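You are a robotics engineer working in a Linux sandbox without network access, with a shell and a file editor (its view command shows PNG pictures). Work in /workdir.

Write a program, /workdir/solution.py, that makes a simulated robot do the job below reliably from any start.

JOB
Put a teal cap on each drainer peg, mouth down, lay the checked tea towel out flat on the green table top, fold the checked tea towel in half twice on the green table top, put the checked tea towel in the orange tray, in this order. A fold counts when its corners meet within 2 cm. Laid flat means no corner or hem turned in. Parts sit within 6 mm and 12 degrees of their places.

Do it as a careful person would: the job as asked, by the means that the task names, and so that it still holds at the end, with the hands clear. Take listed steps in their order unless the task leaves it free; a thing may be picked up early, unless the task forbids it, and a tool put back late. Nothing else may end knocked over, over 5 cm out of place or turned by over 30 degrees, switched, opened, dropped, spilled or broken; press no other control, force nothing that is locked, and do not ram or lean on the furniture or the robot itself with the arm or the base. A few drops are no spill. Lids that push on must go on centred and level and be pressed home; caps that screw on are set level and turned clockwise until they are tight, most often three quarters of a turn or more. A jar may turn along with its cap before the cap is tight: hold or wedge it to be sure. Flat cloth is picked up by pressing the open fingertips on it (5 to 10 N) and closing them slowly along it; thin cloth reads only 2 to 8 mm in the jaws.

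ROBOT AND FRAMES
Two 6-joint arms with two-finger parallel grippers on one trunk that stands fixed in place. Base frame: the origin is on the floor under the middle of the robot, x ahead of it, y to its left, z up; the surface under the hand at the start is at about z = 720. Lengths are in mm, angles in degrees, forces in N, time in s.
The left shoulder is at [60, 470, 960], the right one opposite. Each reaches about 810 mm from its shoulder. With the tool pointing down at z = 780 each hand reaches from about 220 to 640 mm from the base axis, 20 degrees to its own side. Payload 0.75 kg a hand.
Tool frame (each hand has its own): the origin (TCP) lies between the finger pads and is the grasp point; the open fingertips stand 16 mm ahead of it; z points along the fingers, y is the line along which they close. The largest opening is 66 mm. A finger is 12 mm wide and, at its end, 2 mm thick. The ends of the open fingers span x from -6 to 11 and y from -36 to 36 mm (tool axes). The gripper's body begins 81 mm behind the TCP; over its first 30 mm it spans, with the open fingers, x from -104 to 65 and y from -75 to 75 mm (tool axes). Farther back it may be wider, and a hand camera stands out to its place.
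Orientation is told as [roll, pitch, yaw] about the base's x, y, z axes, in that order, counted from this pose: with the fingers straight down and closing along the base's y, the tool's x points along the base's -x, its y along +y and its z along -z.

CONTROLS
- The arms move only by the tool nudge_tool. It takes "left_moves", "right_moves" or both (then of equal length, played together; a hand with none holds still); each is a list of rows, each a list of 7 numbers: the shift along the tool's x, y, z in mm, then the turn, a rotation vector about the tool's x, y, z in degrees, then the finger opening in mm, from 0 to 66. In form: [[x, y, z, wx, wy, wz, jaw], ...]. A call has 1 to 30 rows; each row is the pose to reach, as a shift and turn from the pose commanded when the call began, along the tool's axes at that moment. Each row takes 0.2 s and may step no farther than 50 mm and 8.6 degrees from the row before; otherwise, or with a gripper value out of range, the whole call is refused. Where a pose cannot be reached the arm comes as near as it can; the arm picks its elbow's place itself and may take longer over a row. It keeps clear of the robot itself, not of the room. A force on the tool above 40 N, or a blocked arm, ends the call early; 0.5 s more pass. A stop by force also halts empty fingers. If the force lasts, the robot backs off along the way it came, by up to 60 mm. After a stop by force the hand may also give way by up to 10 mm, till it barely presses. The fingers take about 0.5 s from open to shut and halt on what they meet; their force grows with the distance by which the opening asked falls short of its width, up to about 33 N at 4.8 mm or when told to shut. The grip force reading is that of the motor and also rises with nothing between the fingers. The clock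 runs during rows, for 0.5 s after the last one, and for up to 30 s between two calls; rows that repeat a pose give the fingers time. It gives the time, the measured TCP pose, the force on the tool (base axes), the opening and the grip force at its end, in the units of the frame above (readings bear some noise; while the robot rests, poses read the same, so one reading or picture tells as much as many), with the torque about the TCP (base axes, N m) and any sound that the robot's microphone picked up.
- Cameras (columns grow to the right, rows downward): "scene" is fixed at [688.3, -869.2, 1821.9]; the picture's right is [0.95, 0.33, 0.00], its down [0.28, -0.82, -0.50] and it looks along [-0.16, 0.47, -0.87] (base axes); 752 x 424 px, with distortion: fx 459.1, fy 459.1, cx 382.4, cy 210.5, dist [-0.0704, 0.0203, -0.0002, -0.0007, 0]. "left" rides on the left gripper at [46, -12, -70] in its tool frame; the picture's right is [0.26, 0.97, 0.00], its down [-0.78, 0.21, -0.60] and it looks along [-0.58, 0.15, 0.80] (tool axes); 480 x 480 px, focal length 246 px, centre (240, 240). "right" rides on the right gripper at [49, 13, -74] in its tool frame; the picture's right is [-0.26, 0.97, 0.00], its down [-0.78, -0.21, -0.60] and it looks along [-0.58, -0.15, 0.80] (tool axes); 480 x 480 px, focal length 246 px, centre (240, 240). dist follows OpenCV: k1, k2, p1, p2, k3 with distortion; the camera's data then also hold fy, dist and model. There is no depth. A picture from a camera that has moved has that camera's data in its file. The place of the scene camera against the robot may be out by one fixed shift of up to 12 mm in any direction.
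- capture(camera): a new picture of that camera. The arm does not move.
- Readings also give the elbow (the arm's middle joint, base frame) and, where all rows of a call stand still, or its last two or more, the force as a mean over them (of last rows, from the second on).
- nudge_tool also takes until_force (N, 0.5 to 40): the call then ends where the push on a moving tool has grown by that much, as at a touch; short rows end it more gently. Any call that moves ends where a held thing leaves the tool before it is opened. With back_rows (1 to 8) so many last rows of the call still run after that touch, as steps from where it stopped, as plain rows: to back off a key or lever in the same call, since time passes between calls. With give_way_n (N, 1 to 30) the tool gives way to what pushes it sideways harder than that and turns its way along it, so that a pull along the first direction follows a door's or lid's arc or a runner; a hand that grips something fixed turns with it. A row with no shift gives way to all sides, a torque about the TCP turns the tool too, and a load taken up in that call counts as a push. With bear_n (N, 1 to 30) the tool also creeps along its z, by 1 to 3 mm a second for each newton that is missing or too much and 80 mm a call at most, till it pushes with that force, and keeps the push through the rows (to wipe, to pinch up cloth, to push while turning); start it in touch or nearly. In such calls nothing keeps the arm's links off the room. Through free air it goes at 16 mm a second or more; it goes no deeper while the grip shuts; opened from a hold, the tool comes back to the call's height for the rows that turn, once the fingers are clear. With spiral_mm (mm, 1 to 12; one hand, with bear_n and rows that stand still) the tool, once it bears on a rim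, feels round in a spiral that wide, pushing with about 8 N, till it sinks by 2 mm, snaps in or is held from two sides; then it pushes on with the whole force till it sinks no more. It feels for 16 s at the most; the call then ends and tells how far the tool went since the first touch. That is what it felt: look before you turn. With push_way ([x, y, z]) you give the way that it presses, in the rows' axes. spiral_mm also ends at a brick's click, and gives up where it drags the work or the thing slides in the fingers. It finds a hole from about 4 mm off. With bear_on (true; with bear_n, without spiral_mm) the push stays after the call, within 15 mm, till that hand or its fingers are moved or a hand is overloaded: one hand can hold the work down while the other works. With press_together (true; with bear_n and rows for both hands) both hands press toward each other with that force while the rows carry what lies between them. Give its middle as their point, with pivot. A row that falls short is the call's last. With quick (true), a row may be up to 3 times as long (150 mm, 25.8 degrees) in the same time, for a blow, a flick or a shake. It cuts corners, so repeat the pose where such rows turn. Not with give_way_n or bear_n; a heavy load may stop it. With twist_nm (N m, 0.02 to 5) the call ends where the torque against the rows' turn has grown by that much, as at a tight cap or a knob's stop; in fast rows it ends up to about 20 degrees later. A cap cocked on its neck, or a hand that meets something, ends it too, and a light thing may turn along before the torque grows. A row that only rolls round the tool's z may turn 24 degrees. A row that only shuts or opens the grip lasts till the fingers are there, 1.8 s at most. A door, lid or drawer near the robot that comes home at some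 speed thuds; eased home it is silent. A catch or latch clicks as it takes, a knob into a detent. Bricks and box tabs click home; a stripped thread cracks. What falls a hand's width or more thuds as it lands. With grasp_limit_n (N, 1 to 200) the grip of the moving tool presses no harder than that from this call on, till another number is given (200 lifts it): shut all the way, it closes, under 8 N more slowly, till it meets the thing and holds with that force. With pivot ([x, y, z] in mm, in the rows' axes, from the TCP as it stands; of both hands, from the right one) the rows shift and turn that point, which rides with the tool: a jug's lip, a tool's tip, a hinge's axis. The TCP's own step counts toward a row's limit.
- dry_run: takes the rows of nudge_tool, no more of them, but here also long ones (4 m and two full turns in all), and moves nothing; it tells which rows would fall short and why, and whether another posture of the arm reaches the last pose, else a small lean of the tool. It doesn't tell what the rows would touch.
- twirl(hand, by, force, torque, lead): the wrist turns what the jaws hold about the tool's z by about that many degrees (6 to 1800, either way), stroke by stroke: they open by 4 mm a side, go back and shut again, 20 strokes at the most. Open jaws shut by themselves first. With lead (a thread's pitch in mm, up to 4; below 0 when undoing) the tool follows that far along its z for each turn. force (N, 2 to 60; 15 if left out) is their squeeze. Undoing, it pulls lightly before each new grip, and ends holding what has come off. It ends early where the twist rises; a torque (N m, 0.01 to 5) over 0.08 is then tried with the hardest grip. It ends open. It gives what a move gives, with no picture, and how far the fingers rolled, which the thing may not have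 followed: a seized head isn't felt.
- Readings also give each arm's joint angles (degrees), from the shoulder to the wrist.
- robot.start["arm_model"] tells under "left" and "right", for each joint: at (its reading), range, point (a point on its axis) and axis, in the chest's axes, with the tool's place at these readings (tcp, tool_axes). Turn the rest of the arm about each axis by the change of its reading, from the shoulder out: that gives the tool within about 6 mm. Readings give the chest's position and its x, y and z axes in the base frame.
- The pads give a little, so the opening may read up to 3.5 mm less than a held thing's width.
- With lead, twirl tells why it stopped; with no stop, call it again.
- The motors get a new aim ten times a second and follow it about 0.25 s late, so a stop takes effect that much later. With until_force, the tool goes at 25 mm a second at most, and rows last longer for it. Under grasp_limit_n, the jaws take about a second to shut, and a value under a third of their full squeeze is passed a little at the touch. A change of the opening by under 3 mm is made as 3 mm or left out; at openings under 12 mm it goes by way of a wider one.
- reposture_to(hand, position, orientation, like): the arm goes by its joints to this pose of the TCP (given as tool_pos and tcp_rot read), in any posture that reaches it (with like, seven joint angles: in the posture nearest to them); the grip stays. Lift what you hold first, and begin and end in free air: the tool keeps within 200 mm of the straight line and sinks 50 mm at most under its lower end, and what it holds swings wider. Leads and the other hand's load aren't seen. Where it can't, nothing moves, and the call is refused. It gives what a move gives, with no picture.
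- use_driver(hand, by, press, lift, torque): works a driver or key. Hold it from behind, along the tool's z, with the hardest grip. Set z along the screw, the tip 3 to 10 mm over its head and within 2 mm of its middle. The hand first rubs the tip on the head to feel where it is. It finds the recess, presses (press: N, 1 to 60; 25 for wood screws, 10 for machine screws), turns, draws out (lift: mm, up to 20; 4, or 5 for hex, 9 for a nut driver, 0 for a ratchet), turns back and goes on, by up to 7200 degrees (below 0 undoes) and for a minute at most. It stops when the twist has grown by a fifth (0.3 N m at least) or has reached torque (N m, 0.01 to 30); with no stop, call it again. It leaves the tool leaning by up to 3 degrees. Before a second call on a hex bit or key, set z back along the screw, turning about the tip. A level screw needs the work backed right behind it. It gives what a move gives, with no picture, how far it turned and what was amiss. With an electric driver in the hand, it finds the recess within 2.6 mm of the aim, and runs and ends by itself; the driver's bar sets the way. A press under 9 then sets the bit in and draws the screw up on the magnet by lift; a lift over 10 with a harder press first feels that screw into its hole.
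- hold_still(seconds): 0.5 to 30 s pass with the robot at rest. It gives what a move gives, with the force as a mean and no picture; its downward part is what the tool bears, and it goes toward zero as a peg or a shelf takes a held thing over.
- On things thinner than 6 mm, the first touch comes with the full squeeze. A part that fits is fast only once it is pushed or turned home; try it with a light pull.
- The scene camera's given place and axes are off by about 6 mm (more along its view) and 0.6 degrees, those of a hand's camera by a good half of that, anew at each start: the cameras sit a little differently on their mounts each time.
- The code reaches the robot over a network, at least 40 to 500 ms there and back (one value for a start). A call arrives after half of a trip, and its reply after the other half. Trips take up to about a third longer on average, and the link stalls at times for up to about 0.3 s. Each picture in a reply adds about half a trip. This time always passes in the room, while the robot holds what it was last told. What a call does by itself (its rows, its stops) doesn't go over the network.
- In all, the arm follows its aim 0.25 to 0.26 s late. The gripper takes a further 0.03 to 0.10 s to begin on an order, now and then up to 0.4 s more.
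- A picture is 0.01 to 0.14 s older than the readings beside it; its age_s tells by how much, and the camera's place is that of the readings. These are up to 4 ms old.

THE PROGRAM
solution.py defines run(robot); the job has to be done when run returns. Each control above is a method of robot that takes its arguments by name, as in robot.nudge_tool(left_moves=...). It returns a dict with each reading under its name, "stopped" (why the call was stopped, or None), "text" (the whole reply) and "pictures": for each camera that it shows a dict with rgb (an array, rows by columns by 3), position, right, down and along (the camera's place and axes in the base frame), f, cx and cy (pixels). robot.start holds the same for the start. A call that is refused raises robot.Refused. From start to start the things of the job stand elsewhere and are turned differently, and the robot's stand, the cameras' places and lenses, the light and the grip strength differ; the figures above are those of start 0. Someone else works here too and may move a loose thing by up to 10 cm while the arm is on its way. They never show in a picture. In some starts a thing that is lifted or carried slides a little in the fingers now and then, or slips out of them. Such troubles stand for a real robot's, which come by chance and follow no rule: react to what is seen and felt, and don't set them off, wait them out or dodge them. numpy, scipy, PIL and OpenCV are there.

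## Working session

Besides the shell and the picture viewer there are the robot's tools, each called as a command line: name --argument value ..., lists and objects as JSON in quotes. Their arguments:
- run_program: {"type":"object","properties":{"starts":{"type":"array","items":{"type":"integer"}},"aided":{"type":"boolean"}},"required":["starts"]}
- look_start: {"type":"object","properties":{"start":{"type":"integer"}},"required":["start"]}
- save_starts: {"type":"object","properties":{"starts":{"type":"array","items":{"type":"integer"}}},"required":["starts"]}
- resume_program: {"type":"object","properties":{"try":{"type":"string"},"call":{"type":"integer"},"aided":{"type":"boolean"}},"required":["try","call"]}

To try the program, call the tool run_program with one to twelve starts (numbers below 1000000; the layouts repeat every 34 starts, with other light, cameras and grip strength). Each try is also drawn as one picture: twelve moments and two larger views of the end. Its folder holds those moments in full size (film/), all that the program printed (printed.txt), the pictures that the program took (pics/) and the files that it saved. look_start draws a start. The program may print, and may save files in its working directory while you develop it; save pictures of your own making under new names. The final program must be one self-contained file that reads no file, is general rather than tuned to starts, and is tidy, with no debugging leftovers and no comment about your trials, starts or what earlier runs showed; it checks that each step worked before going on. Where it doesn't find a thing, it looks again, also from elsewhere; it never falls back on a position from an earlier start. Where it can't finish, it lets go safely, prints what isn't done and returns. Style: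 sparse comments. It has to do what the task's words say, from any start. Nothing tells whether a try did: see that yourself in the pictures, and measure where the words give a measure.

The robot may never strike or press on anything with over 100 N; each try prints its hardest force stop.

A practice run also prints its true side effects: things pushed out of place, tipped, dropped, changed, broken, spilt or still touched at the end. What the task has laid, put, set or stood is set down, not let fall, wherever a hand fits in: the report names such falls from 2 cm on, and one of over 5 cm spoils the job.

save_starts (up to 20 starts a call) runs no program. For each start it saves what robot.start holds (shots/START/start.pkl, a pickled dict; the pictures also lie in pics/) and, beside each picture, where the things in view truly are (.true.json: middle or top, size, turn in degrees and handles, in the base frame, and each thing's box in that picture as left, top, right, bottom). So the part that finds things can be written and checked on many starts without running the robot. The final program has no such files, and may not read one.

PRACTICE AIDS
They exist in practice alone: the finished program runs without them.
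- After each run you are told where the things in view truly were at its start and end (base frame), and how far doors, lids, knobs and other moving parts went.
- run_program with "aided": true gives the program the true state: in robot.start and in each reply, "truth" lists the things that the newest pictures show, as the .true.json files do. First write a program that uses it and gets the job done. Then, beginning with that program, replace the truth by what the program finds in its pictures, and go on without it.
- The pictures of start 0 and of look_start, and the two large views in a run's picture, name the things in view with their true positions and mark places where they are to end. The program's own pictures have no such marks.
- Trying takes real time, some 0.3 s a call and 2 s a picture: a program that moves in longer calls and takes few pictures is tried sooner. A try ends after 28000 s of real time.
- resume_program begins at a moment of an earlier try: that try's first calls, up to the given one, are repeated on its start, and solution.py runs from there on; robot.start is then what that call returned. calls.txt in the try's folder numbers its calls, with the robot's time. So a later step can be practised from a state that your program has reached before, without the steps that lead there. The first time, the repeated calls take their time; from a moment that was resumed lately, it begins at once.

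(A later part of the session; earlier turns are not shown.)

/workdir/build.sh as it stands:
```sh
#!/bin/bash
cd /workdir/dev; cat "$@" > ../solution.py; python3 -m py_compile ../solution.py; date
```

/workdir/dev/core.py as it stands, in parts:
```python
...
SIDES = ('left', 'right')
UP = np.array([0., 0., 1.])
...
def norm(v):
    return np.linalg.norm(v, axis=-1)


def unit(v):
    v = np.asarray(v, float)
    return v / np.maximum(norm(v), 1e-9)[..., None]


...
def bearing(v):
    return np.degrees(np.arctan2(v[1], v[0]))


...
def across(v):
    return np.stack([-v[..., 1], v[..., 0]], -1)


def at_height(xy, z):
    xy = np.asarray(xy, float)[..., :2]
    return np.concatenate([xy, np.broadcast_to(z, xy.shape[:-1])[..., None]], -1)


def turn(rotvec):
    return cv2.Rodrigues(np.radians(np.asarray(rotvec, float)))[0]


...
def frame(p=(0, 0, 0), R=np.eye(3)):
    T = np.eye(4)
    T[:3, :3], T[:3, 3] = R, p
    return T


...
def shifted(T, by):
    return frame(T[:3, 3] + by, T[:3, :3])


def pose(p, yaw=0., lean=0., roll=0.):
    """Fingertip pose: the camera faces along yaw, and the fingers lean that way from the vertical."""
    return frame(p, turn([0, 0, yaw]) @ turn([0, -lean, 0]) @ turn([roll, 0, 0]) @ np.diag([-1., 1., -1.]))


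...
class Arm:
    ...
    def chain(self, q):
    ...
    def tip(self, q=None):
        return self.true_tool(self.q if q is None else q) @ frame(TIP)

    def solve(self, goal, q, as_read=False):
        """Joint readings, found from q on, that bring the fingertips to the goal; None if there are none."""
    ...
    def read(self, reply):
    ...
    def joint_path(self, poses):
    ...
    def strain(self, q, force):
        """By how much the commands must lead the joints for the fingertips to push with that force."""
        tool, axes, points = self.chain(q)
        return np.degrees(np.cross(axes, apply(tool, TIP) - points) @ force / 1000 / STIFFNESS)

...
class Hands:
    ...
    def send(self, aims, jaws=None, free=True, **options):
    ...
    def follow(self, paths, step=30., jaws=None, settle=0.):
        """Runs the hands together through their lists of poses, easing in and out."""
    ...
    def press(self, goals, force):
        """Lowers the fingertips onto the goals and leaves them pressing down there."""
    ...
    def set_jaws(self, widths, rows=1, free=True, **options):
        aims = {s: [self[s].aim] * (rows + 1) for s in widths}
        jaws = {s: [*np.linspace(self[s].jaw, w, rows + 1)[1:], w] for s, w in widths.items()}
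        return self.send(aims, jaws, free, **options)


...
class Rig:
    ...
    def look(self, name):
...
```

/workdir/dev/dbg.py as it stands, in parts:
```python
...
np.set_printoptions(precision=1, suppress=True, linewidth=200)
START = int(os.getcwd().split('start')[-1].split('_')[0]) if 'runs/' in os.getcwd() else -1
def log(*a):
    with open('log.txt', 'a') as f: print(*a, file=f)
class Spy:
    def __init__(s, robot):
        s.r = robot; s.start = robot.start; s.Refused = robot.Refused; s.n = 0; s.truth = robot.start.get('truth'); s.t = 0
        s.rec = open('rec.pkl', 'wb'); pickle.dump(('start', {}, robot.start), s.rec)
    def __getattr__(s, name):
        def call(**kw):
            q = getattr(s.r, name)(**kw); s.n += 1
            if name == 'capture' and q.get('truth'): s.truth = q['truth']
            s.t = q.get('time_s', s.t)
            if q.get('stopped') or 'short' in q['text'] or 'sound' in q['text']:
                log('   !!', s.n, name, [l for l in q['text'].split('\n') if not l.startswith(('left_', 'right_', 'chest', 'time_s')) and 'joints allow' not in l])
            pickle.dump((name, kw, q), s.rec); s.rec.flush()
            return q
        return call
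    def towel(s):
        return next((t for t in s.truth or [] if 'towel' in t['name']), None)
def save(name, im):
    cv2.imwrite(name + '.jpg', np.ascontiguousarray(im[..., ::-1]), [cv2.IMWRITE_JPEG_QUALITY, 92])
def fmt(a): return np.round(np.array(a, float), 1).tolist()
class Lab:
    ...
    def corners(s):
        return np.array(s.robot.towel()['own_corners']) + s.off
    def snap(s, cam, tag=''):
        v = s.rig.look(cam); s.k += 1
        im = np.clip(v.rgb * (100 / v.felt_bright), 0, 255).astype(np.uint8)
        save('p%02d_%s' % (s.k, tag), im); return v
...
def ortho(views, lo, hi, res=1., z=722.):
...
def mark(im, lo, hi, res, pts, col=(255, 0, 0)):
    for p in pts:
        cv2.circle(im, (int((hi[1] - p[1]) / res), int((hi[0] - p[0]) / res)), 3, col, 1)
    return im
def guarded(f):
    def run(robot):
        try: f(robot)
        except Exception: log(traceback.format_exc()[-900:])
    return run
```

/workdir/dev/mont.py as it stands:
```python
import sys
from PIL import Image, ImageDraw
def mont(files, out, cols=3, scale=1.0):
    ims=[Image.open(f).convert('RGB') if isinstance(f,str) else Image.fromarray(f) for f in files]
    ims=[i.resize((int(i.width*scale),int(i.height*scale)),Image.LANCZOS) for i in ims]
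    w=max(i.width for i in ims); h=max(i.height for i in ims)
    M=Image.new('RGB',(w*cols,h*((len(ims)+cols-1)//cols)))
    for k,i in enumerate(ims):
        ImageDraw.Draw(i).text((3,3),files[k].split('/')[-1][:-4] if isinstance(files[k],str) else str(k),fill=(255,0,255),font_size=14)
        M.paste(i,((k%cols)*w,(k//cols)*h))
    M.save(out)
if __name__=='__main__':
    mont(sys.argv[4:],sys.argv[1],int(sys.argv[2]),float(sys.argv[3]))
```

View /workdir/v/m8.png

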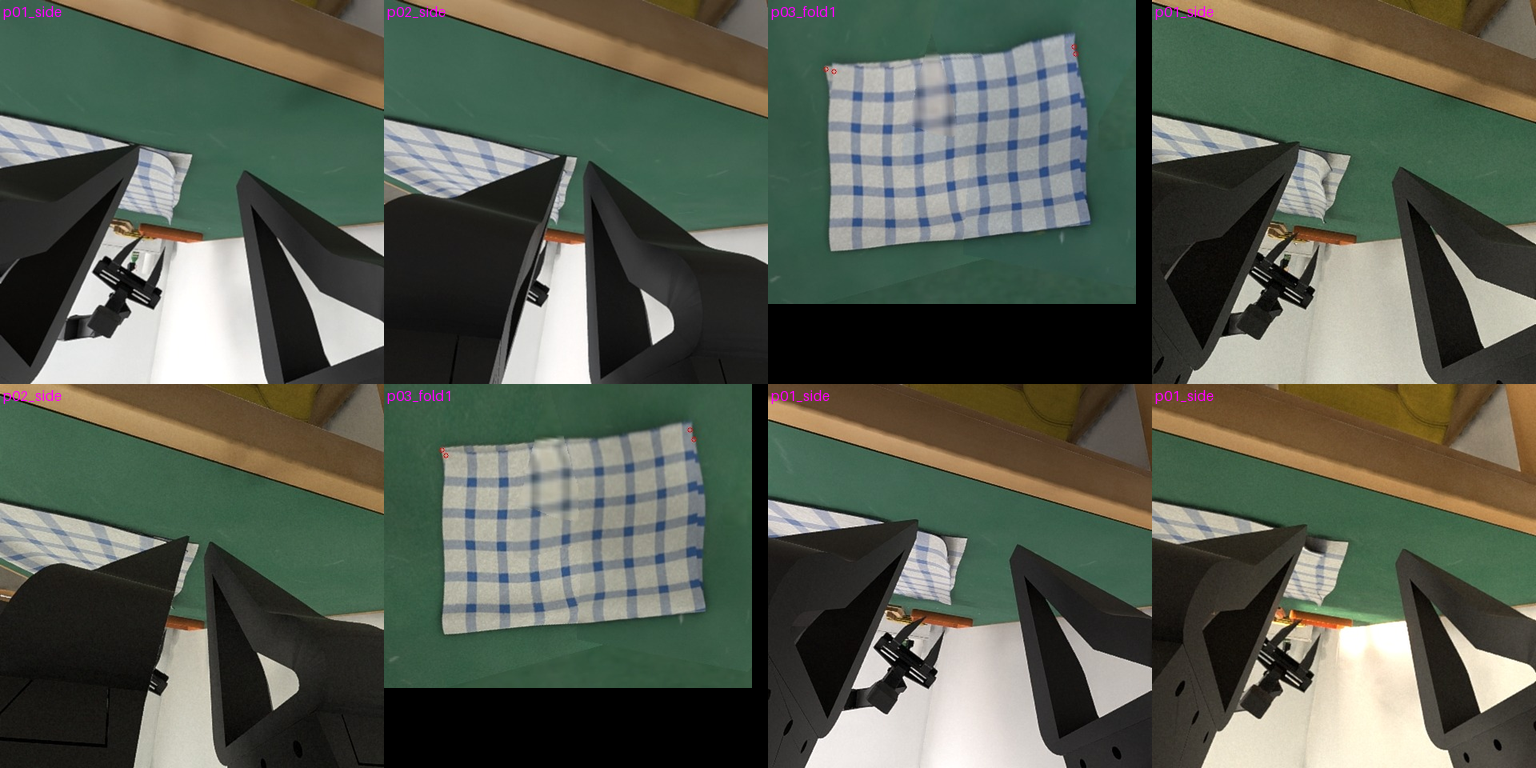

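```bash
cd /workdir
head -5 runs/008_start17/calls.txt | cut -c1-150; tail -3 runs/008_start17/calls.txt | cut -c1-150
python3 - <<'E'
s=open('/workdir/dev/dbg.py').read()
a=s.index('class Spy:'); b=s.index('    def towel(s):')
s=s[:a]+'''def load_rec(p):
    f = open(p, 'rb'); R = []
    while True:
        try: R.append(pickle.load(f))
        except EOFError: return R
class Spy:
    def __init__(s, robot):
        s.r = robot; s.start = robot.start; s.Refused = robot.Refused; s.n = 0; s.t = 0; s.old = []
        if getattr(robot, 'old', None) is not None:
            s.old = robot.old; s.start = s.old[0][2]
        elif 'arm_model' not in robot.start or robot.start.get('time_s', 0) > 0:
            base, n = open('/workdir/dev/resume.txt').read().split()[:2]
            s.old = load_rec('/workdir/runs/%s/rec.pkl' % base)[:int(n) + 1]; s.start = s.old[0][2]
        s.truth = s.start.get('truth')
        s.rec = open('rec.pkl', 'wb'); pickle.dump(('start', {}, s.start), s.rec)
    def __getattr__(s, name):
        def call(**kw):
            s.n += 1
            if s.n < len(s.old):
                assert s.old[s.n][0] == name and s.old[s.n][1].get('camera') == kw.get('camera'), ('replay differs', s.n, name, s.old[s.n][0])
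                q = s.old[s.n][2]
                if s.n == len(s.old) - 1: log('---- live from call', s.n + 1)
            else:
                q = getattr(s.r, name)(**kw)
            if name == 'capture' and q.get('truth'): s.truth = q['truth']
            s.t = q.get('time_s', s.t)
            if q.get('stopped') or 'short' in q['text'] or 'sound' in q['text']:
                log('   !!', s.n, name, [l[:150] for l in q['text'].split('\\n') if not l.startswith(('left_', 'right_', 'chest', 'time_s')) and 'joints allow' not in l])
            pickle.dump((name, kw, q), s.rec); s.rec.flush()
            return q
        return call
'''+s[b:]
s=s.replace("log(traceback.format_exc()[-900:])","log(' | '.join(l.strip() for l in traceback.format_exc().split('\\n') if l.strip() and '^^' not in l and '~~' not in l)[-500:])")
s=s.replace("START = int(os.getcwd().split('start')[-1].split('_')[0]) if 'runs/' in os.getcwd() else -1","import re\nSTART = int(re.search(r'start(\\d+)', os.getcwd()).group(1)) if 'start' in os.getcwd() else -1")
open('/workdir/dev/dbg.py','w').write(s)
E
cat > dev/lab2.py <<'E'


def tilted(T, arm, reach=570, axis=None):
    """Leans the fingers away from the shoulder as far as the reach asks."""
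    out = unit(at_height(T[:3, 3] - arm.shoulder, 0))
    about = np.cross(out, UP)
    if axis is not None:
        about = axis * np.sign(axis @ about)
    for tilt in range(0, 41, 1):
        R = turn(about * tilt) @ T[:3, :3]
        if norm(T[:3, 3] - 216 * R[:, 2] - arm.shoulder) < reach: break
    return frame(T[:3, 3], R)

def view_top(L, tag, c):
    H = L.hands
    H.follow({'left': [tilted(pose([c[0] - 60, max(c[1], -40) + 130, 900], 0, -10), H['left'])], 'right': [tilted(pose([c[0] - 60, min(c[1], 40) - 130, 900], 0, -10), H['right'])]}, 40, jaws={'left': 66, 'right': 66})
    vs = [L.rig.look(s) for s in ('scene', 'left', 'right')]
    lo, hi = np.array(c[:2]) - [260, 260], np.array(c[:2]) + [260, 260]
    L.k += 1
    save('p%02d_%s' % (L.k, tag), mark(ortho(vs, lo, hi, 1.1), lo, hi, 1.1, L.corners()))

def status(L, tag):
    L.rig.look('scene'); c = L.corners(); t = L.robot.towel()
    log(L.robot.n, tag, np.round(c).astype(int).tolist(), t['lies_open'], t['top_z'])
    return c

def at(L, s, p, z, yaw, level=False):
    T = pose(at_height(p, z), yaw)
    return tilted(T, L.hands[s], axis=T[:3, 1] if level else None)

def slide(L, paths, force=4, w=30):
    H = L.hands
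    H.follow({s: [at(L, s, p[0][:2], 790, p[0][2], 1), at(L, s, p[0][:2], 742, p[0][2], 1)] for s, p in paths.items()}, jaws={s: w for s in paths}, settle=2.5)
    H.press({s: at(L, s, p[0][:2], 722, p[0][2], 1) for s, p in paths.items()}, force)
    n = int(max(norm(np.diff(np.array(p)[:, :2], axis=0)).sum() for p in paths.values()) / 10) + 2
    aims = {}
    for s, p in paths.items():
        p = np.array(p, float); t = np.r_[np.linspace(0, len(p) - 1, n)[1:], len(p) - 1]
        pts = np.stack([np.interp(t, np.arange(len(p)), p[:, k]) for k in range(3)], 1)
        aims[s] = [q + H[s].strain(q, -force * UP) for q in H[s].aims(H[s].joint_path([at(L, s, x[:2], 722, x[2], 1) for x in pts]))]
    for i in range(0, n, 30):
        H.send({s: a[i:i + 30] for s, a in aims.items()}, free=False)
    for s in paths: log('   slid', s, fmt(H[s].tip()[:3, 3] - at_height(paths[s][-1], 722)))
    H.follow({s: [shifted(H[s].tip(), 15 * UP), shifted(H[s].tip(), 70 * UP)] for s in paths}, 15)

def pinch(L, grips, w=50, force=7, z=721.5):
    H = L.hands
    T = {s: at(L, s, p, z, yaw, 1) for s, (p, yaw) in grips.items()}
    H.follow({s: [shifted(T[s], 90 * UP), shifted(T[s], 24 * UP)] for s in T}, jaws={s: w for s in T}, settle=1.5)
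    for _ in range(3):
        H.press(T, force)
        if not H.set_jaws({s: 0 for s in T}, int(max(H[s].width for s in T) / 5) + 1, free=False)['stopped']: break
        for s in T: H[s].jaw = min(H[s].width, 66)
    for s in T: H[s].jaw = 0
    log('   shut', [H[s].width for s in T])

def let_go(L, G, way, w=50):
    H = L.hands
    aims = {s: H[s].aims(H[s].joint_path([shifted(G[s], t * w / 2 * at_height(way, 0)) for t in np.r_[np.linspace(0, 1, 9)[1:], 1]])) for s in G}
    H.send(aims, {s: [*np.linspace(0, w, 9)[1:], w] for s in G})
    H.follow({s: [shifted(G[s], w / 2 * at_height(way, 0) + 60 * UP)] for s in G}, 15)

def pat(L, spots, w=10, z=723, force=5):
    H = L.hands
    T = {s: at(L, s, p, z, yaw, 1) for s, (p, yaw) in spots.items()}
    H.follow({s: [shifted(T[s], 50 * UP), shifted(T[s], 30 * UP)] for s in T}, jaws={s: w for s in T}, settle=2.5)
    H.press(T, force)
    H.follow({s: [shifted(T[s], 50 * UP)] for s in T}, 15)
E
cat > dev/e7.py <<'E'

@guarded
def run(robot):
    L = Lab(robot); H = L.hands
    var = (START // 34) % 4
    C = status(L, 'start')
    u = unit(C[1, :2] - C[0, :2] + C[2, :2] - C[3, :2]); v = across(u)
    # slide to centre
    H.follow({'right': [pose([330, -400, 900], 0)]})
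    P = (C[0, :2] + C[1, :2]) / 2 + 25 * v - 20 * u
    slide(L, {'right': [np.r_[P, 45], np.r_[P + [25, -145], 45]]})
    C = status(L, 'slid')
    u = unit(C[1, :2] - C[0, :2] + C[2, :2] - C[3, :2]); v = across(u)
    a, w = 18, 50; b = [35, 55, 20, 70][var]
    idx = {'right': 0, 'left': 3}; sg = {'right': 1, 'left': -1}; far = {'right': 1, 'left': 2}
    e = unit(C[3, :2] - C[0, :2])
    P = {s: C[idx[s], :2] + a * u + sg[s] * b * e for s in SIDES}
    Y = {s: bearing(u) + sg[s] * 90 for s in SIDES}
    lean = 20 if b > 40 else 0
    def P3(s, p, z):
        T = pose(at_height(p, z), Y[s], lean); return tilted(T, H[s])
    if lean:
        T = {s: P3(s, P[s], 721.5) for s in SIDES}
        H.follow({s: [shifted(T[s], 90 * UP), shifted(T[s], 24 * UP)] for s in T}, jaws={s: w for s in T}, settle=1.5)
        for _ in range(3):
            H.press(T, 7)
            if not H.set_jaws({s: 0 for s in T}, int(max(H[s].width for s in T) / 5) + 1, free=False)['stopped']: break
            for s in T: H[s].jaw = min(H[s].width, 66)
        for s in T: H[s].jaw = 0
    else:
        pinch(L, {s: (P[s], Y[s]) for s in SIDES})
    P = {s: P[s] + 1.5 * sg[s] * v for s in SIDES}
    H.follow({s: [P3(s, P[s], 760), P3(s, P[s], 720 + 270)] for s in SIDES}, 20)
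    C = status(L, 'high'); log('   w', [H[s].width for s in SIDES])
    e = unit(C[2, :2] - C[1, :2])
    G = {s: C[far[s], :2] - 45 * u + sg[s] * (b + 1.5) * e for s in SIDES}
    H.follow({s: [P3(s, G[s] - 25 * u, 760), P3(s, G[s], 735)] for s in SIDES}, 20, settle=2)
    let_go(L, {s: P3(s, G[s], 735) for s in SIDES}, u)
    C = status(L, 'fold1')
    for k, (da, db) in enumerate([(6, 8), (6, 50), (6, 8)]):
        pat(L, {s: (C[idx[s], :2] - da * u + sg[s] * db * v, Y[s]) for s in SIDES})
        status(L, 'pat%d' % k)
    view_top(L, 'fold1', L.corners().mean(0) - [115, 0, 0])
    # fold 2 with the right hand alone
    C = status(L, 'before2')
    H.follow({'left': [pose([330, 330, 930], -60)]})
    d = [115, 90, 70, 115][var]
    P = (C[0, :2] + C[1, :2]) / 2 - d * u + 20 * v
    yaw = bearing(u)
    pinch(L, {'right': (P, yaw)}, 56)
    H.follow({'right': [at(L, 'right', P, 760, yaw), at(L, 'right', P - 30 * v, 720 + 200, yaw)]}, 20)
    C = status(L, 'high2'); log('   w', H['right'].width); L.snap('scene', 'high2'); L.snap('left', 'high2')
    u = unit(C[2, :2] - C[3, :2] + 200 * u) if 0 else u
    G = (C[2, :2] + C[3, :2]) / 2 - d * u - 48 * v
    H.follow({'right': [at(L, 'right', G - 25 * v, 770, yaw), at(L, 'right', G, 742, yaw)]}, 20, settle=2)
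    C = status(L, 'down2'); L.snap('left', 'down2')
    let_go(L, {'right': at(L, 'right', G, 742, yaw)}, v, 56)
    C = status(L, 'fold2')
    view_top(L, 'fold2', C.mean(0) - [115, 80, 0])
E
./build.sh core.py dbg.py lab2.py e7.py
```

```text
1 2.2 s nudge_tool
2 2.4 s capture
3 2.7 s capture
4 3.0 s capture
5 6.2 s nudge_tool
59 106.5 s capture
60 106.8 s capture
61 107.0 s capture
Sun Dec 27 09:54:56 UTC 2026
```

run_program --starts '[17,51,85,119]' --aided true

```text
start 17: the program ran to its end; ended at 0 s after 0 calls; force stops 0; side effects: none; picture: runs/009_start17/film.png
truly, at the start (base frame, mm): teal bottle cap middle [335.0, -518.0, 734.0], turned -90.0 degrees; teal bottle cap middle [325.0, -459.0, 734.0], turned -40.0 degrees; teal bottle cap middle [335.0, -400.0, 734.0], turned 10.0 degrees; teal bottle cap middle [325.0, -341.0, 734.0], turned 60.0 degrees; teal bottle cap middle [335.0, -282.0, 734.0], turned 110.0 degrees; checked tea towel middle [503.0, 141.0, 721.0], its own corners [[272.0, -33.0, 721.0], [734.0, -6.0, 722.0], [727.0, 310.0, 721.0], [265.0, 283.0, 721.0]], 100% lying open; green table top top [548.0, -200.0, 720.0], turned -90.0 degrees; orange tray top [613.0, -400.0, 724.0], turned 0.0 degrees; cap drainer middle [420.0, -400.0, 746.0], turned 0.0 degrees; draining board middle [378.0, -400.0, 724.0], turned 0.0 degrees; folded yellow t-shirt middle [471.0, -688.0, 751.0], turned -89.0 degrees; orange tray middle [613.0, -400.0, 735.0], turned 0.0 degrees; folded yellow t-shirt middle [469.0, -685.0, 730.0], turned -91.0 degrees
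truly, at the end (base frame, mm): teal bottle cap middle [335.0, -518.0, 734.0], turned -90.0 degrees; teal bottle cap middle [325.0, -459.0, 734.0], turned -40.0 degrees; teal bottle cap middle [335.0, -400.0, 734.0], turned 10.0 degrees; teal bottle cap middle [325.0, -341.0, 734.0], turned 60.0 degrees; teal bottle cap middle [335.0, -282.0, 734.0], turned 110.0 degrees; checked tea towel middle [503.0, 141.0, 721.0], its own corners [[272.0, -33.0, 721.0], [734.0, -6.0, 722.0], [727.0, 310.0, 721.0], [265.0, 283.0, 721.0]], 100% lying open; green table top top [548.0, -200.0, 720.0], turned -90.0 degrees; orange tray top [613.0, -400.0, 724.0], turned 0.0 degrees; cap drainer middle [420.0, -400.0, 746.0], turned 0.0 degrees; draining board middle [378.0, -400.0, 724.0], turned 0.0 degrees; folded yellow t-shirt middle [471.0, -688.0, 751.0], turned -89.0 degrees; orange tray middle [613.0, -400.0, 735.0], turned 0.0 degrees; folded yellow t-shirt middle [469.0, -685.0, 730.0], turned -91.0 degrees

start 51: the program ran to its end; ended at 0 s after 0 calls; force stops 0; side effects: none; picture: runs/009_start51/film.png
truly, at the start (base frame, mm): teal bottle cap middle [335.0, -518.0, 734.0], turned -90.0 degrees; teal bottle cap middle [325.0, -459.0, 734.0], turned -40.0 degrees; teal bottle cap middle [335.0, -400.0, 734.0], turned 10.0 degrees; teal bottle cap middle [325.0, -341.0, 734.0], turned 60.0 degrees; teal bottle cap middle [335.0, -282.0, 734.0], turned 110.0 degrees; checked tea towel middle [503.0, 141.0, 721.0], its own corners [[272.0, -33.0, 721.0], [734.0, -6.0, 722.0], [727.0, 311.0, 721.0], [265.0, 283.0, 721.0]], 100% lying open; green table top top [548.0, -200.0, 720.0], turned -90.0 degrees; orange tray top [613.0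, -400.0, 724.0], turned 0.0 degrees; draining board middle [378.0, -400.0, 724.0], turned 0.0 degrees; cap drainer middle [420.0, -400.0, 746.0], turned 0.0 degrees; folded yellow t-shirt middle [471.0, -688.0, 751.0], turned -89.0 degrees; orange tray middle [613.0, -400.0, 735.0], turned 0.0 degrees; folded yellow t-shirt middle [469.0, -685.0, 730.0], turned -91.0 degrees
truly, at the end (base frame, mm): teal bottle cap middle [335.0, -518.0, 734.0], turned -90.0 degrees; teal bottle cap middle [325.0, -459.0, 734.0], turned -40.0 degrees; teal bottle cap middle [335.0, -400.0, 734.0], turned 10.0 degrees; teal bottle cap middle [325.0, -341.0, 734.0], turned 60.0 degrees; teal bottle cap middle [335.0, -282.0, 734.0], turned 110.0 degrees; checked tea towel middle [503.0, 141.0, 721.0], its own corners [[272.0, -33.0, 721.0], [734.0, -6.0, 722.0], [727.0, 311.0, 721.0], [265.0, 283.0, 721.0]], 100% lying open; green table top top [548.0, -200.0, 720.0], turned -90.0 degrees; orange tray top [613.0, -400.0, 724.0], turned 0.0 degrees; draining board middle [378.0, -400.0, 724.0], turned 0.0 degrees; cap drainer middle [420.0, -400.0, 746.0], turned 0.0 degrees; folded yellow t-shirt middle [471.0, -688.0, 751.0], turned -89.0 degrees; orange tray middle [613.0, -400.0, 735.0], turned 0.0 degrees; folded yellow t-shirt middle [469.0, -685.0, 730.0], turned -91.0 degrees

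start 85: the program ran to its end; ended at 0 s after 0 calls; force stops 0; side effects: none; picture: runs/009_start85/film.png
truly, at the start (base frame, mm): teal bottle cap middle [335.0, -518.0, 734.0], turned -90.0 degrees; teal bottle cap middle [325.0, -459.0, 734.0], turned -40.0 degrees; teal bottle cap middle [335.0, -400.0, 734.0], turned 10.0 degrees; teal bottle cap middle [325.0, -341.0, 734.0], turned 60.0 degrees; teal bottle cap middle [335.0, -282.0, 734.0], turned 110.0 degrees; checked tea towel middle [503.0, 141.0, 721.0], its own corners [[272.0, -33.0, 721.0], [734.0, -6.0, 722.0], [727.0, 311.0, 721.0], [265.0, 283.0, 721.0]], 100% lying open; green table top top [548.0, -200.0, 720.0], turned -90.0 degrees; orange tray top [613.0, -400.0, 724.0], turned 0.0 degrees; cap drainer middle [420.0, -400.0, 746.0], turned 0.0 degrees; draining board middle [378.0, -400.0, 724.0], turned 0.0 degrees; folded yellow t-shirt middle [471.0, -688.0, 751.0], turned -89.0 degrees; folded yellow t-shirt middle [469.0, -685.0, 730.0], turned -91.0 degrees; orange tray middle [613.0, -400.0, 735.0], turned 0.0 degrees
truly, at the end (base frame, mm): teal bottle cap middle [335.0, -518.0, 734.0], turned -90.0 degrees; teal bottle cap middle [325.0, -459.0, 734.0], turned -40.0 degrees; teal bottle cap middle [335.0, -400.0, 734.0], turned 10.0 degrees; teal bottle cap middle [325.0, -341.0, 734.0], turned 60.0 degrees; teal bottle cap middle [335.0, -282.0, 734.0], turned 110.0 degrees; checked tea towel middle [503.0, 141.0, 721.0], its own corners [[272.0, -33.0, 721.0], [734.0, -6.0, 722.0], [727.0, 311.0, 721.0], [265.0, 283.0, 721.0]], 100% lying open; green table top top [548.0, -200.0, 720.0], turned -90.0 degrees; orange tray top [613.0,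 -400.0, 724.0], turned 0.0 degrees; cap drainer middle [420.0, -400.0, 746.0], turned 0.0 degrees; draining board middle [378.0, -400.0, 724.0], turned 0.0 degrees; folded yellow t-shirt middle [471.0, -688.0, 751.0], turned -89.0 degrees; folded yellow t-shirt middle [469.0, -685.0, 730.0], turned -91.0 degrees; orange tray middle [613.0, -400.0, 735.0], turned 0.0 degrees

start 119: the program ran to its end; ended at 0 s after 0 calls; force stops 0; side effects: none; picture: runs/009_start119/film.png
truly, at the start (base frame, mm): teal bottle cap middle [335.0, -518.0, 734.0], turned -90.0 degrees; teal bottle cap middle [325.0, -459.0, 734.0], turned -40.0 degrees; teal bottle cap middle [335.0, -400.0, 734.0], turned 10.0 degrees; teal bottle cap middle [325.0, -341.0, 734.0], turned 60.0 degrees; teal bottle cap middle [335.0, -282.0, 734.0], turned 110.0 degrees; checked tea towel middle [503.0, 141.0, 721.0], its own corners [[272.0, -33.0, 721.0], [734.0, -6.0, 722.0], [727.0, 311.0, 721.0], [265.0, 283.0, 721.0]], 100% lying open; green table top top [548.0, -200.0, 720.0], turned -90.0 degrees; orange tray top [613.0, -400.0, 724.0], turned 0.0 degrees; draining board middle [378.0, -400.0, 724.0], turned 0.0 degrees; cap drainer middle [420.0, -400.0, 746.0], turned 0.0 degrees
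truly, at the end (base frame, mm): teal bottle cap middle [335.0, -518.0, 734.0], turned -90.0 degrees; teal bottle cap middle [325.0, -459.0, 734.0], turned -40.0 degrees; teal bottle cap middle [335.0, -400.0, 734.0], turned 10.0 degrees; teal bottle cap middle [325.0, -341.0, 734.0], turned 60.0 degrees; teal bottle cap middle [335.0, -282.0, 734.0], turned 110.0 degrees; checked tea towel middle [503.0, 141.0, 721.0], its own corners [[272.0, -33.0, 721.0], [734.0, -6.0, 722.0], [727.0, 311.0, 721.0], [265.0, 283.0, 721.0]], 100% lying open; green table top top [548.0, -200.0, 720.0], turned -90.0 degrees; orange tray top [613.0, -400.0, 724.0], turned 0.0 degrees; draining board middle [378.0, -400.0, 724.0], turned 0.0 degrees; cap drainer middle [420.0, -400.0, 746.0], turned 0.0 degrees
```

```bash
cd /workdir; for s in 17 51 85 119; do echo == $s; cat runs/009_start$s/log.txt | cut -c1-560 | sed 's/\.0\b//g; s/ F \[[^]]*\]//; s/, /,/g'; done; python3 dev/mont.py v/m9.png 5 0.62 runs/009_start*/p0*.jpg
```

```text
== 17
Traceback (most recent call last): | File "solution.py",line 690,in run | try: f(robot) | File "solution.py",line 764,in run | L = Lab(robot); H = L.hands | File "solution.py",line 660,in __init__ | s.robot = Spy(robot); s.hands = Hands(s.robot); s.rig = Rig(s.robot,s.hands) | File "solution.py",line 631,in __init__ | s.old = robot.old; s.start = s.old[0][2] | TypeError: 'function' object is not subscriptable
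== 51
Traceback (most recent call last): | File "solution.py",line 690,in run | try: f(robot) | File "solution.py",line 764,in run | L = Lab(robot); H = L.hands | File "solution.py",line 660,in __init__ | s.robot = Spy(robot); s.hands = Hands(s.robot); s.rig = Rig(s.robot,s.hands) | File "solution.py",line 631,in __init__ | s.old = robot.old; s.start = s.old[0][2] | TypeError: 'function' object is not subscriptable
== 85
Traceback (most recent call last): | File "solution.py",line 690,in run | try: f(robot) | File "solution.py",line 764,in run | L = Lab(robot); H = L.hands | File "solution.py",line 660,in __init__ | s.robot = Spy(robot); s.hands = Hands(s.robot); s.rig = Rig(s.robot,s.hands) | File "solution.py",line 631,in __init__ | s.old = robot.old; s.start = s.old[0][2] | TypeError: 'function' object is not subscriptable
== 119
Traceback (most recent call last): | File "solution.py",line 690,in run | try: f(robot) | File "solution.py",line 764,in run | L = Lab(robot); H = L.hands | File "solution.py",line 660,in __init__ | s.robot = Spy(robot); s.hands = Hands(s.robot); s.rig = Rig(s.robot,s.hands) | File "solution.py",line 631,in __init__ | s.old = robot.old; s.start = s.old[0][2] | TypeError: 'function' object is not subscriptableTraceback (most recent call last):
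  File "/workdir/dev/mont.py", line 13, in <module>
    mont(sys.argv[4:],sys.argv[1],int(sys.argv[2]),float(sys.argv[3]))
    ~~~~^^^^^^^^^^^^^^^^^^^^^^^^^^^^^^^^^^^^^^^^^^^^^^^^^^^^^^^^^^^^^^
  File "/workdir/dev/mont.py", line 4, in mont
    ims=[Image.open(f).convert('RGB') if isinstance(f,str) else Image.fromarray(f) for f in files]
         ~~~~~~~~~~^^^
FileNotFoundError: [Errno 2] No such file or directory: 'runs/009_start*/p0*.jpg'
```

View /workdir/v/m9.png

```text
The path /workdir/v/m9.png does not exist. Please provide a valid path.
```

```bash
cd /workdir && sed -i "s/if getattr(robot, 'old', None) is not None:/if type(robot).__name__ == 'Fake':/" dev/dbg.py && cat > dev/fake.py <<'E'
# offline smoke test: replay try up to call N, then ideal kinematics with stale pictures.  usage: fake.py TRY N
import sys, os, runpy, numpy as np
base, N = sys.argv[1], int(sys.argv[2])
d = '/tmp/fake_start' + base.split('start')[-1]; os.makedirs(d, exist_ok=True); os.chdir(d)
os.system('rm -f *')
G = runpy.run_path('/workdir/solution.py')
R = G['load_rec']('/workdir/runs/%s/rec.pkl' % base)
class Fake:
    Refused = RuntimeError
    def __init__(s):
        s.old = R[:N + 1]; s.start = R[0][2]
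        s.arms = {k: G['Arm'](k, s.start) for k in G['SIDES']}
        s.last = dict([r[2] for r in s.old if 'left_width' in r[2]][-1])
        for a in s.arms.values(): a.read(s.last)
    def capture(s, camera):
        return [r[2] for r in s.old if r[1].get('camera') == camera][-1]
    def hold_still(s, **k): return s.last
    def nudge_tool(s, **k):
        for side, a in s.arms.items():
            if side + '_moves' in k:
                T0 = a.chain(a.q)[0]; prev = np.zeros(6); assert len(k[side + '_moves']) <= 30
                for r in k[side + '_moves']:
                    assert np.linalg.norm(np.array(r[:3]) - prev[:3]) <= 50 and 0 <= r[6] <= 66, r
                    assert np.linalg.norm(G['rotvec'](G['turn'](prev[3:6]).T @ G['turn'](r[3:6]))) <= 8.6, r
                    prev = np.array(r[:6]); a.q = a.solve(T0 @ G['nudged'](r), a.q, True)
                s.last[side + '_joint angles'] = np.insert(a.q, 2, 0); s.last[side + '_tool_pos'] = a.chain(a.q)[0][:3, 3]; s.last[side + '_width'] = max(r[6], 2.3)
        s.last['stopped'] = None; s.last['text'] = ''
        return dict(s.last)
G['run'](Fake())
os.system('cut -c1-520 log.txt | tail -%s' % (sys.argv[3] if len(sys.argv) > 3 else 8))
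E
./build.sh core.py dbg.py lab2.py e7.py; python3 dev/fake.py 008_start17 23
```

```text
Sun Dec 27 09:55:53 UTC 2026
20 start [[270, -36, 721], [732, -9, 722], [725, 307, 721], [263, 280, 721]] 1.0 723.0
Traceback (most recent call last): | File "/workdir/solution.py", line 690, in run | try: f(robot) | File "/workdir/solution.py", line 769, in run | H.follow({'right': [pose([330, -400, 900], 0)]}) | File "/workdir/solution.py", line 270, in follow | raise Trouble('a move was cut short: %s' % reply['stopped']) | <run_path>.Trouble: a move was cut short: None
```

```bash
cd /workdir && python3 dev/fake.py 008_start17 20 20; sed -n 18,24p runs/008_start17/calls.txt; python3 - <<'E'
import runpy
G=runpy.run_path('/workdir/solution.py')
R=G['load_rec']('/workdir/runs/008_start17/rec.pkl'); print(len(R), [(i,r[0][:3]) for i,r in enumerate(R)][17:25])
E
```

```text
---- live from call 21
20 start [[270, -36, 721], [732, -9, 722], [725, 307, 721], [263, 280, 721]] 1.0 723.0
   slid right [-3.3, -2.1, -7.4]
27 slid [[270, -36, 721], [732, -9, 722], [725, 307, 721], [263, 280, 721]] 1.0 723.0
   shut [2.3, 2.3]
33 high [[270, -36, 721], [732, -9, 722], [725, 307, 721], [263, 280, 721]] 1.0 723.0
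   w [2.3, 2.3]
/solution.py", line 690, in run | try: f(robot) | File "/workdir/solution.py", line 797, in run | H.follow({s: [P3(s, G[s] - 25 * u, 760), P3(s, G[s], 735)] for s in SIDES}, 20, settle=2) | File "/workdir/solution.py", line 264, in follow | aims[side] = self[side].aims(self[side].joint_path(poses)) | File "/workdir/solution.py", line 203, in joint_path | raise Trouble('the %s hand cannot reach %s' % (self.side, T[:3, 3].round())) | <run_path>.Trouble: the right hand cannot reach [582.  20. 808.]
18 25.8 s capture
19 26.1 s capture
20 29.1 s capture
21 33.1 s nudge_tool
22 34.1 s nudge_tool
23 35.2 s nudge_tool
24 36.3 s nudge_tool
62 [(17, 'nud'), (18, 'cap'), (19, 'cap'), (20, 'cap'), (21, 'nud'), (22, 'nud'), (23, 'nud'), (24, 'nud')]
```

run_program --starts '[17,51,85,119]' --aided true

```text
start 17: the program ran to its end; ended at 81 s after 45 calls; force stops 0; side effects: tea towel is still touched; picture: runs/010_start17/film.png
truly, at the start (base frame, mm): teal bottle cap middle [335.0, -518.0, 734.0], turned -90.0 degrees; teal bottle cap middle [325.0, -459.0, 734.0], turned -40.0 degrees; teal bottle cap middle [335.0, -400.0, 734.0], turned 10.0 degrees; teal bottle cap middle [325.0, -341.0, 734.0], turned 60.0 degrees; teal bottle cap middle [335.0, -282.0, 734.0], turned 110.0 degrees; checked tea towel middle [503.0, 141.0, 721.0], its own corners [[272.0, -33.0, 721.0], [734.0, -6.0, 722.0], [727.0, 310.0, 721.0], [265.0, 283.0, 721.0]], 100% lying open; green table top top [548.0, -200.0, 720.0], turned -90.0 degrees; orange tray top [613.0, -400.0, 724.0], turned 0.0 degrees; cap drainer middle [420.0, -400.0, 746.0], turned 0.0 degrees; draining board middle [378.0, -400.0, 724.0], turned 0.0 degrees; folded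 yellow t-shirt middle [471.0, -688.0, 751.0], turned -89.0 degrees; orange tray middle [613.0, -400.0, 735.0], turned 0.0 degrees; folded yellow t-shirt middle [469.0, -685.0, 730.0], turned -91.0 degrees
truly, at the end (base frame, mm): teal bottle cap middle [335.0, -518.0, 734.0], turned -90.0 degrees; teal bottle cap middle [325.0, -459.0, 734.0], turned -40.0 degrees; teal bottle cap middle [335.0, -400.0, 734.0], turned 10.0 degrees; teal bottle cap middle [325.0, -341.0, 734.0], turned 60.0 degrees; teal bottle cap middle [335.0, -282.0, 734.0], turned 110.0 degrees; checked tea towel middle [437.0, 0.0, 724.0], its own corners [[517.0, -148.0, 736.0], [566.0, -142.0, 722.0], [534.0, 170.0, 721.0], [476.0, 147.0, 733.0]], 52% lying open; green table top top [548.0, -200.0, 720.0], turned -90.0 degrees; orange tray top [613.0, -400.0, 724.0], turned 0.0 degrees; cap drainer middle [420.0, -400.0, 746.0], turned 0.0 degrees; orange tray middle [613.0, -400.0, 735.0], turned 0.0 degrees; draining board middle [378.0, -400.0, 724.0], turned 0.0 degrees

start 51: the program ran to its end; ended at 156 s after 87 calls; force stops 0; side effects: none; picture: runs/010_start51/film.png
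truly, at the start (base frame, mm): teal bottle cap middle [335.0, -518.0, 734.0], turned -90.0 degrees; teal bottle cap middle [325.0, -459.0, 734.0], turned -40.0 degrees; teal bottle cap middle [335.0, -400.0, 734.0], turned 10.0 degrees; teal bottle cap middle [325.0, -341.0, 734.0], turned 60.0 degrees; teal bottle cap middle [335.0, -282.0, 734.0], turned 110.0 degrees; checked tea towel middle [503.0, 141.0, 721.0], its own corners [[272.0, -33.0, 721.0], [734.0, -6.0, 722.0], [727.0, 311.0, 721.0], [265.0, 283.0, 721.0]], 100% lying open; green table top top [548.0, -200.0, 720.0], turned -90.0 degrees; orange tray top [613.0, -400.0, 724.0], turned 0.0 degrees; draining board middle [378.0, -400.0, 724.0], turned 0.0 degrees; cap drainer middle [420.0, -400.0, 746.0], turned 0.0 degrees; folded yellow t-shirt middle [471.0, -688.0, 751.0], turned -89.0 degrees; orange tray middle [613.0, -400.0, 735.0], turned 0.0 degrees; folded yellow t-shirt middle [469.0, -685.0, 730.0], turned -91.0 degrees
truly, at the end (base frame, mm): teal bottle cap middle [335.0, -518.0, 734.0], turned -90.0 degrees; teal bottle cap middle [325.0, -459.0, 734.0], turned -40.0 degrees; teal bottle cap middle [335.0, -400.0, 734.0], turned 10.0 degrees; teal bottle cap middle [325.0, -341.0, 734.0], turned 60.0 degrees; teal bottle cap middle [335.0, -282.0, 734.0], turned 110.0 degrees; checked tea towel middle [443.0, -69.0, 728.0], its own corners [[539.0, -2.0, 723.0], [502.0, -85.0, 732.0], [537.0, 32.0, 721.0], [526.0, 28.0, 725.0]], 27% lying open; green table top top [548.0, -200.0, 720.0], turned -90.0 degrees; orange tray top [613.0, -400.0, 724.0], turned 0.0 degrees; cap drainer middle [420.0, -400.0, 746.0], turned 0.0 degrees; draining board middle [378.0, -400.0, 724.0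], turned 0.0 degrees; orange tray middle [613.0, -400.0, 735.0], turned 0.0 degrees

start 85: the program ran to its end; ended at 100 s after 43 calls; force stops 0; side effects: tea towel is still touched; picture: runs/010_start85/film.png
truly, at the start (base frame, mm): teal bottle cap middle [335.0, -518.0, 734.0], turned -90.0 degrees; teal bottle cap middle [325.0, -459.0, 734.0], turned -40.0 degrees; teal bottle cap middle [335.0, -400.0, 734.0], turned 10.0 degrees; teal bottle cap middle [325.0, -341.0, 734.0], turned 60.0 degrees; teal bottle cap middle [335.0, -282.0, 734.0], turned 110.0 degrees; checked tea towel middle [503.0, 141.0, 721.0], its own corners [[272.0, -33.0, 721.0], [734.0, -6.0, 722.0], [727.0, 311.0, 721.0], [265.0, 283.0, 721.0]], 100% lying open; green table top top [548.0, -200.0, 720.0], turned -90.0 degrees; orange tray top [613.0, -400.0, 724.0], turned 0.0 degrees; cap drainer middle [420.0, -400.0, 746.0], turned 0.0 degrees; draining board middle [378.0, -400.0, 724.0], turned 0.0 degrees; folded yellow t-shirt middle [471.0, -688.0, 751.0], turned -89.0 degrees; folded yellow t-shirt middle [469.0, -685.0, 730.0], turned -91.0 degrees; orange tray middle [613.0, -400.0, 735.0], turned 0.0 degrees
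truly, at the end (base frame, mm): teal bottle cap middle [335.0, -518.0, 734.0], turned -90.0 degrees; teal bottle cap middle [325.0, -459.0, 734.0], turned -40.0 degrees; teal bottle cap middle [335.0, -400.0, 734.0], turned 10.0 degrees; teal bottle cap middle [325.0, -341.0, 734.0], turned 60.0 degrees; teal bottle cap middle [335.0, -282.0, 734.0], turned 110.0 degrees; checked tea towel middle [436.0, 10.0, 724.0], its own corners [[524.0, -140.0, 735.0], [560.0, -133.0, 722.0], [530.0, 182.0, 721.0], [490.0, 169.0, 732.0]], 51% lying open; green table top top [548.0, -200.0, 720.0], turned -90.0 degrees; orange tray top [613.0, -400.0, 724.0], turned 0.0 degrees; orange tray middle [613.0, -400.0, 735.0], turned 0.0 degrees; cap drainer middle [420.0, -400.0, 746.0], turned 0.0 degrees; draining board middle [378.0, -400.0, 724.0], turned 0.0 degrees

start 119: the program ran to its end; ended at 152 s after 89 calls; force stops 0; side effects: none; picture: runs/010_start119/film.png
truly, at the start (base frame, mm): teal bottle cap middle [335.0, -518.0, 734.0], turned -90.0 degrees; teal bottle cap middle [325.0, -459.0, 734.0], turned -40.0 degrees; teal bottle cap middle [335.0, -400.0, 734.0], turned 10.0 degrees; teal bottle cap middle [325.0, -341.0, 734.0], turned 60.0 degrees; teal bottle cap middle [335.0, -282.0, 734.0], turned 110.0 degrees; checked tea towel middle [503.0, 141.0, 721.0], its own corners [[272.0, -33.0, 721.0], [734.0, -6.0, 722.0], [727.0, 311.0, 721.0], [265.0, 283.0, 721.0]], 100% lying open; green table top top [548.0, -200.0, 720.0], turned -90.0 degrees; orange tray top [613.0, -400.0, 724.0], turned 0.0 degrees; draining board middle [378.0, -400.0, 724.0], turned 0.0 degrees; cap drainer middle [420.0, -400.0, 746.0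], turned 0.0 degrees
truly, at the end (base frame, mm): teal bottle cap middle [335.0, -518.0, 734.0], turned -90.0 degrees; teal bottle cap middle [325.0, -459.0, 734.0], turned -40.0 degrees; teal bottle cap middle [335.0, -400.0, 734.0], turned 10.0 degrees; teal bottle cap middle [325.0, -341.0, 734.0], turned 60.0 degrees; teal bottle cap middle [335.0, -282.0, 734.0], turned 110.0 degrees; checked tea towel middle [429.0, -86.0, 729.0], its own corners [[493.0, -128.0, 728.0], [464.0, -118.0, 727.0], [526.0, 12.0, 721.0], [513.0, 8.0, 724.0]], 26% lying open; green table top top [548.0, -200.0, 720.0], turned -90.0 degrees; orange tray top [613.0, -400.0, 724.0], turned 0.0 degrees; draining board middle [378.0, -400.0, 724.0], turned 0.0 degrees; cap drainer middle [420.0, -400.0, 746.0], turned 0.0 degrees; orange tray middle [613.0, -400.0, 735.0], turned 0.0 degrees
```

```bash
cd /workdir; for s in 17 51 85 119; do echo == $s; cat runs/010_start$s/log.txt | cut -c1-560 | sed 's/\.0\b//g; s/ F \[[^]]*\]//; s/, /,/g'; done; python3 dev/mont.py v/m9.png 5 0.62 runs/010_start*/p0*.jpg
```

```text
== 17
20 start [[271,-36,721],[733,-9,722],[726,307,721],[264,280,721]] 1 723
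   slid right [-1.3,5.3,1]
31 slid [[296,-193,721],[754,-122,722],[712,192,721],[264,122,721]] 1 725
   shut [2.3,2.3]
39 high [[306,-188,987],[565,-148,722],[533,166,721],[271,114,982]] 0.6 1002
   w [2.2,2.3]
690,in run | try: f(robot) | File "solution.py",line 798,in run | let_go(L,{s: P3(s,G[s],735) for s in SIDES},u) | File "solution.py",line 751,in let_go | aims = {s: H[s].aims(H[s].joint_path([shifted(G[s],t * w / 2 * at_height(way,0)) for t in np.r_[np.linspace(0,1,9)[1:],1]])) for s in G} | File "solution.py",line 203,in joint_path | raise Trouble('the %s hand cannot reach %s' % (self.side,T[:3,3].round())) | <run_path>.Trouble: the right hand cannot reach [ 541. -115.  735.]
== 51
20 start [[269,-37,721],[731,-10,722],[724,307,721],[262,279,721]] 1 723
   slid right [-1.9,4.6,1.7]
31 slid [[294,-183,721],[748,-92,722],[693,220,721],[248,130,721]] 1 723
38 high [[287,-176,985],[554,-124,722],[507,189,721],[229,105,983]] 0.6 999
   w [2.1,2.1]
44 fold1 [[524,-118,750],[555,-122,722],[508,189,721],[498,184,727]] 0.52 750
49 pat0 [[523,-116,740],[554,-123,722],[506,190,721],[496,186,726]] 0.52 743
55 pat1 [[530,-115,743],[554,-123,722],[507,190,721],[497,186,726]] 0.52 743
60 pat2 [[557,-114,738],[555,-123,722],[506,190,721],[495,186,726]] 0.52 739
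65 before2 [[557,-114,738],[555,-123,722],[506,190,721],[495,186,726]] 0.52 739
   shut [3.1]
72 high2 [[560,-175,913],[494,-193,867],[534,28,721],[524,24,725]] 0.32 936
   w 3.1
79 down2 [[534,-5,726],[506,-94,732],[534,28,721],[523,24,725]] 0.27 768
83 fold2 [[536,-6,723],[499,-89,732],[534,28,721],[523,24,725]] 0.27 764
== 85
20 start [[269,-36,721],[731,-9,722],[724,308,721],[262,280,721]] 1 723
   slid right [-1.5,5.1,0.1]
30 slid [[295,-188,721],[751,-102,722],[700,210,721],[254,126,721]] 1 723
   shut [2.2,2.1]
40 high [[307,-185,987],[570,-135,722],[534,180,721],[270,126,987]] 0.62 1003
   w [2.2,2.1]
690,in run | try: f(robot) | File "solution.py",line 798,in run | let_go(L,{s: P3(s,G[s],735) for s in SIDES},u) | File "solution.py",line 751,in let_go | aims = {s: H[s].aims(H[s].joint_path([shifted(G[s],t * w / 2 * at_height(way,0)) for t in np.r_[np.linspace(0,1,9)[1:],1]])) for s in G} | File "solution.py",line 203,in joint_path | raise Trouble('the %s hand cannot reach %s' % (self.side,T[:3,3].round())) | <run_path>.Trouble: the right hand cannot reach [ 548. -118.  735.]
== 119
20 start [[269,-37,721],[731,-10,722],[724,307,721],[262,279,721]] 1 723
   slid right [-0.3,5.4,1]
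29 slid [[296,-189,721],[751,-104,722],[700,208,721],[254,124,721]] 1 723
35 high [[268,-174,983],[557,-137,722],[516,177,721],[241,74,954]] 0.6 999
   w [2.7,2.7]
40 fold1 [[514,-132,747],[557,-137,722],[516,177,721],[505,172,725]] 0.52 749
46 pat0 [[514,-133,744],[556,-138,722],[517,176,721],[506,172,725]] 0.52 747
51 pat1 [[562,-129,740],[555,-138,722],[516,176,721],[505,172,724]] 0.53 740
60 pat2 [[561,-130,739],[556,-138,722],[516,176,721],[504,173,724]] 0.53 739
65 before2 [[561,-130,739],[556,-138,722],[516,176,721],[504,173,724]] 0.53 739
   !! 72 nudge_tool ['stopped in row 9 (right hand): the held thing left the tool; the commanded pose is now the measured one']
   shut [2.7]
76 high2 [[490,-235,872],[449,-193,849],[523,8,721],[511,4,724]] 0.32 941
   w 2.7
81 down2 [[490,-132,730],[460,-122,728],[523,8,721],[510,4,724]] 0.26 772
85 fold2 [[490,-132,728],[461,-122,727],[523,8,721],[510,4,724]] 0.26 781
```

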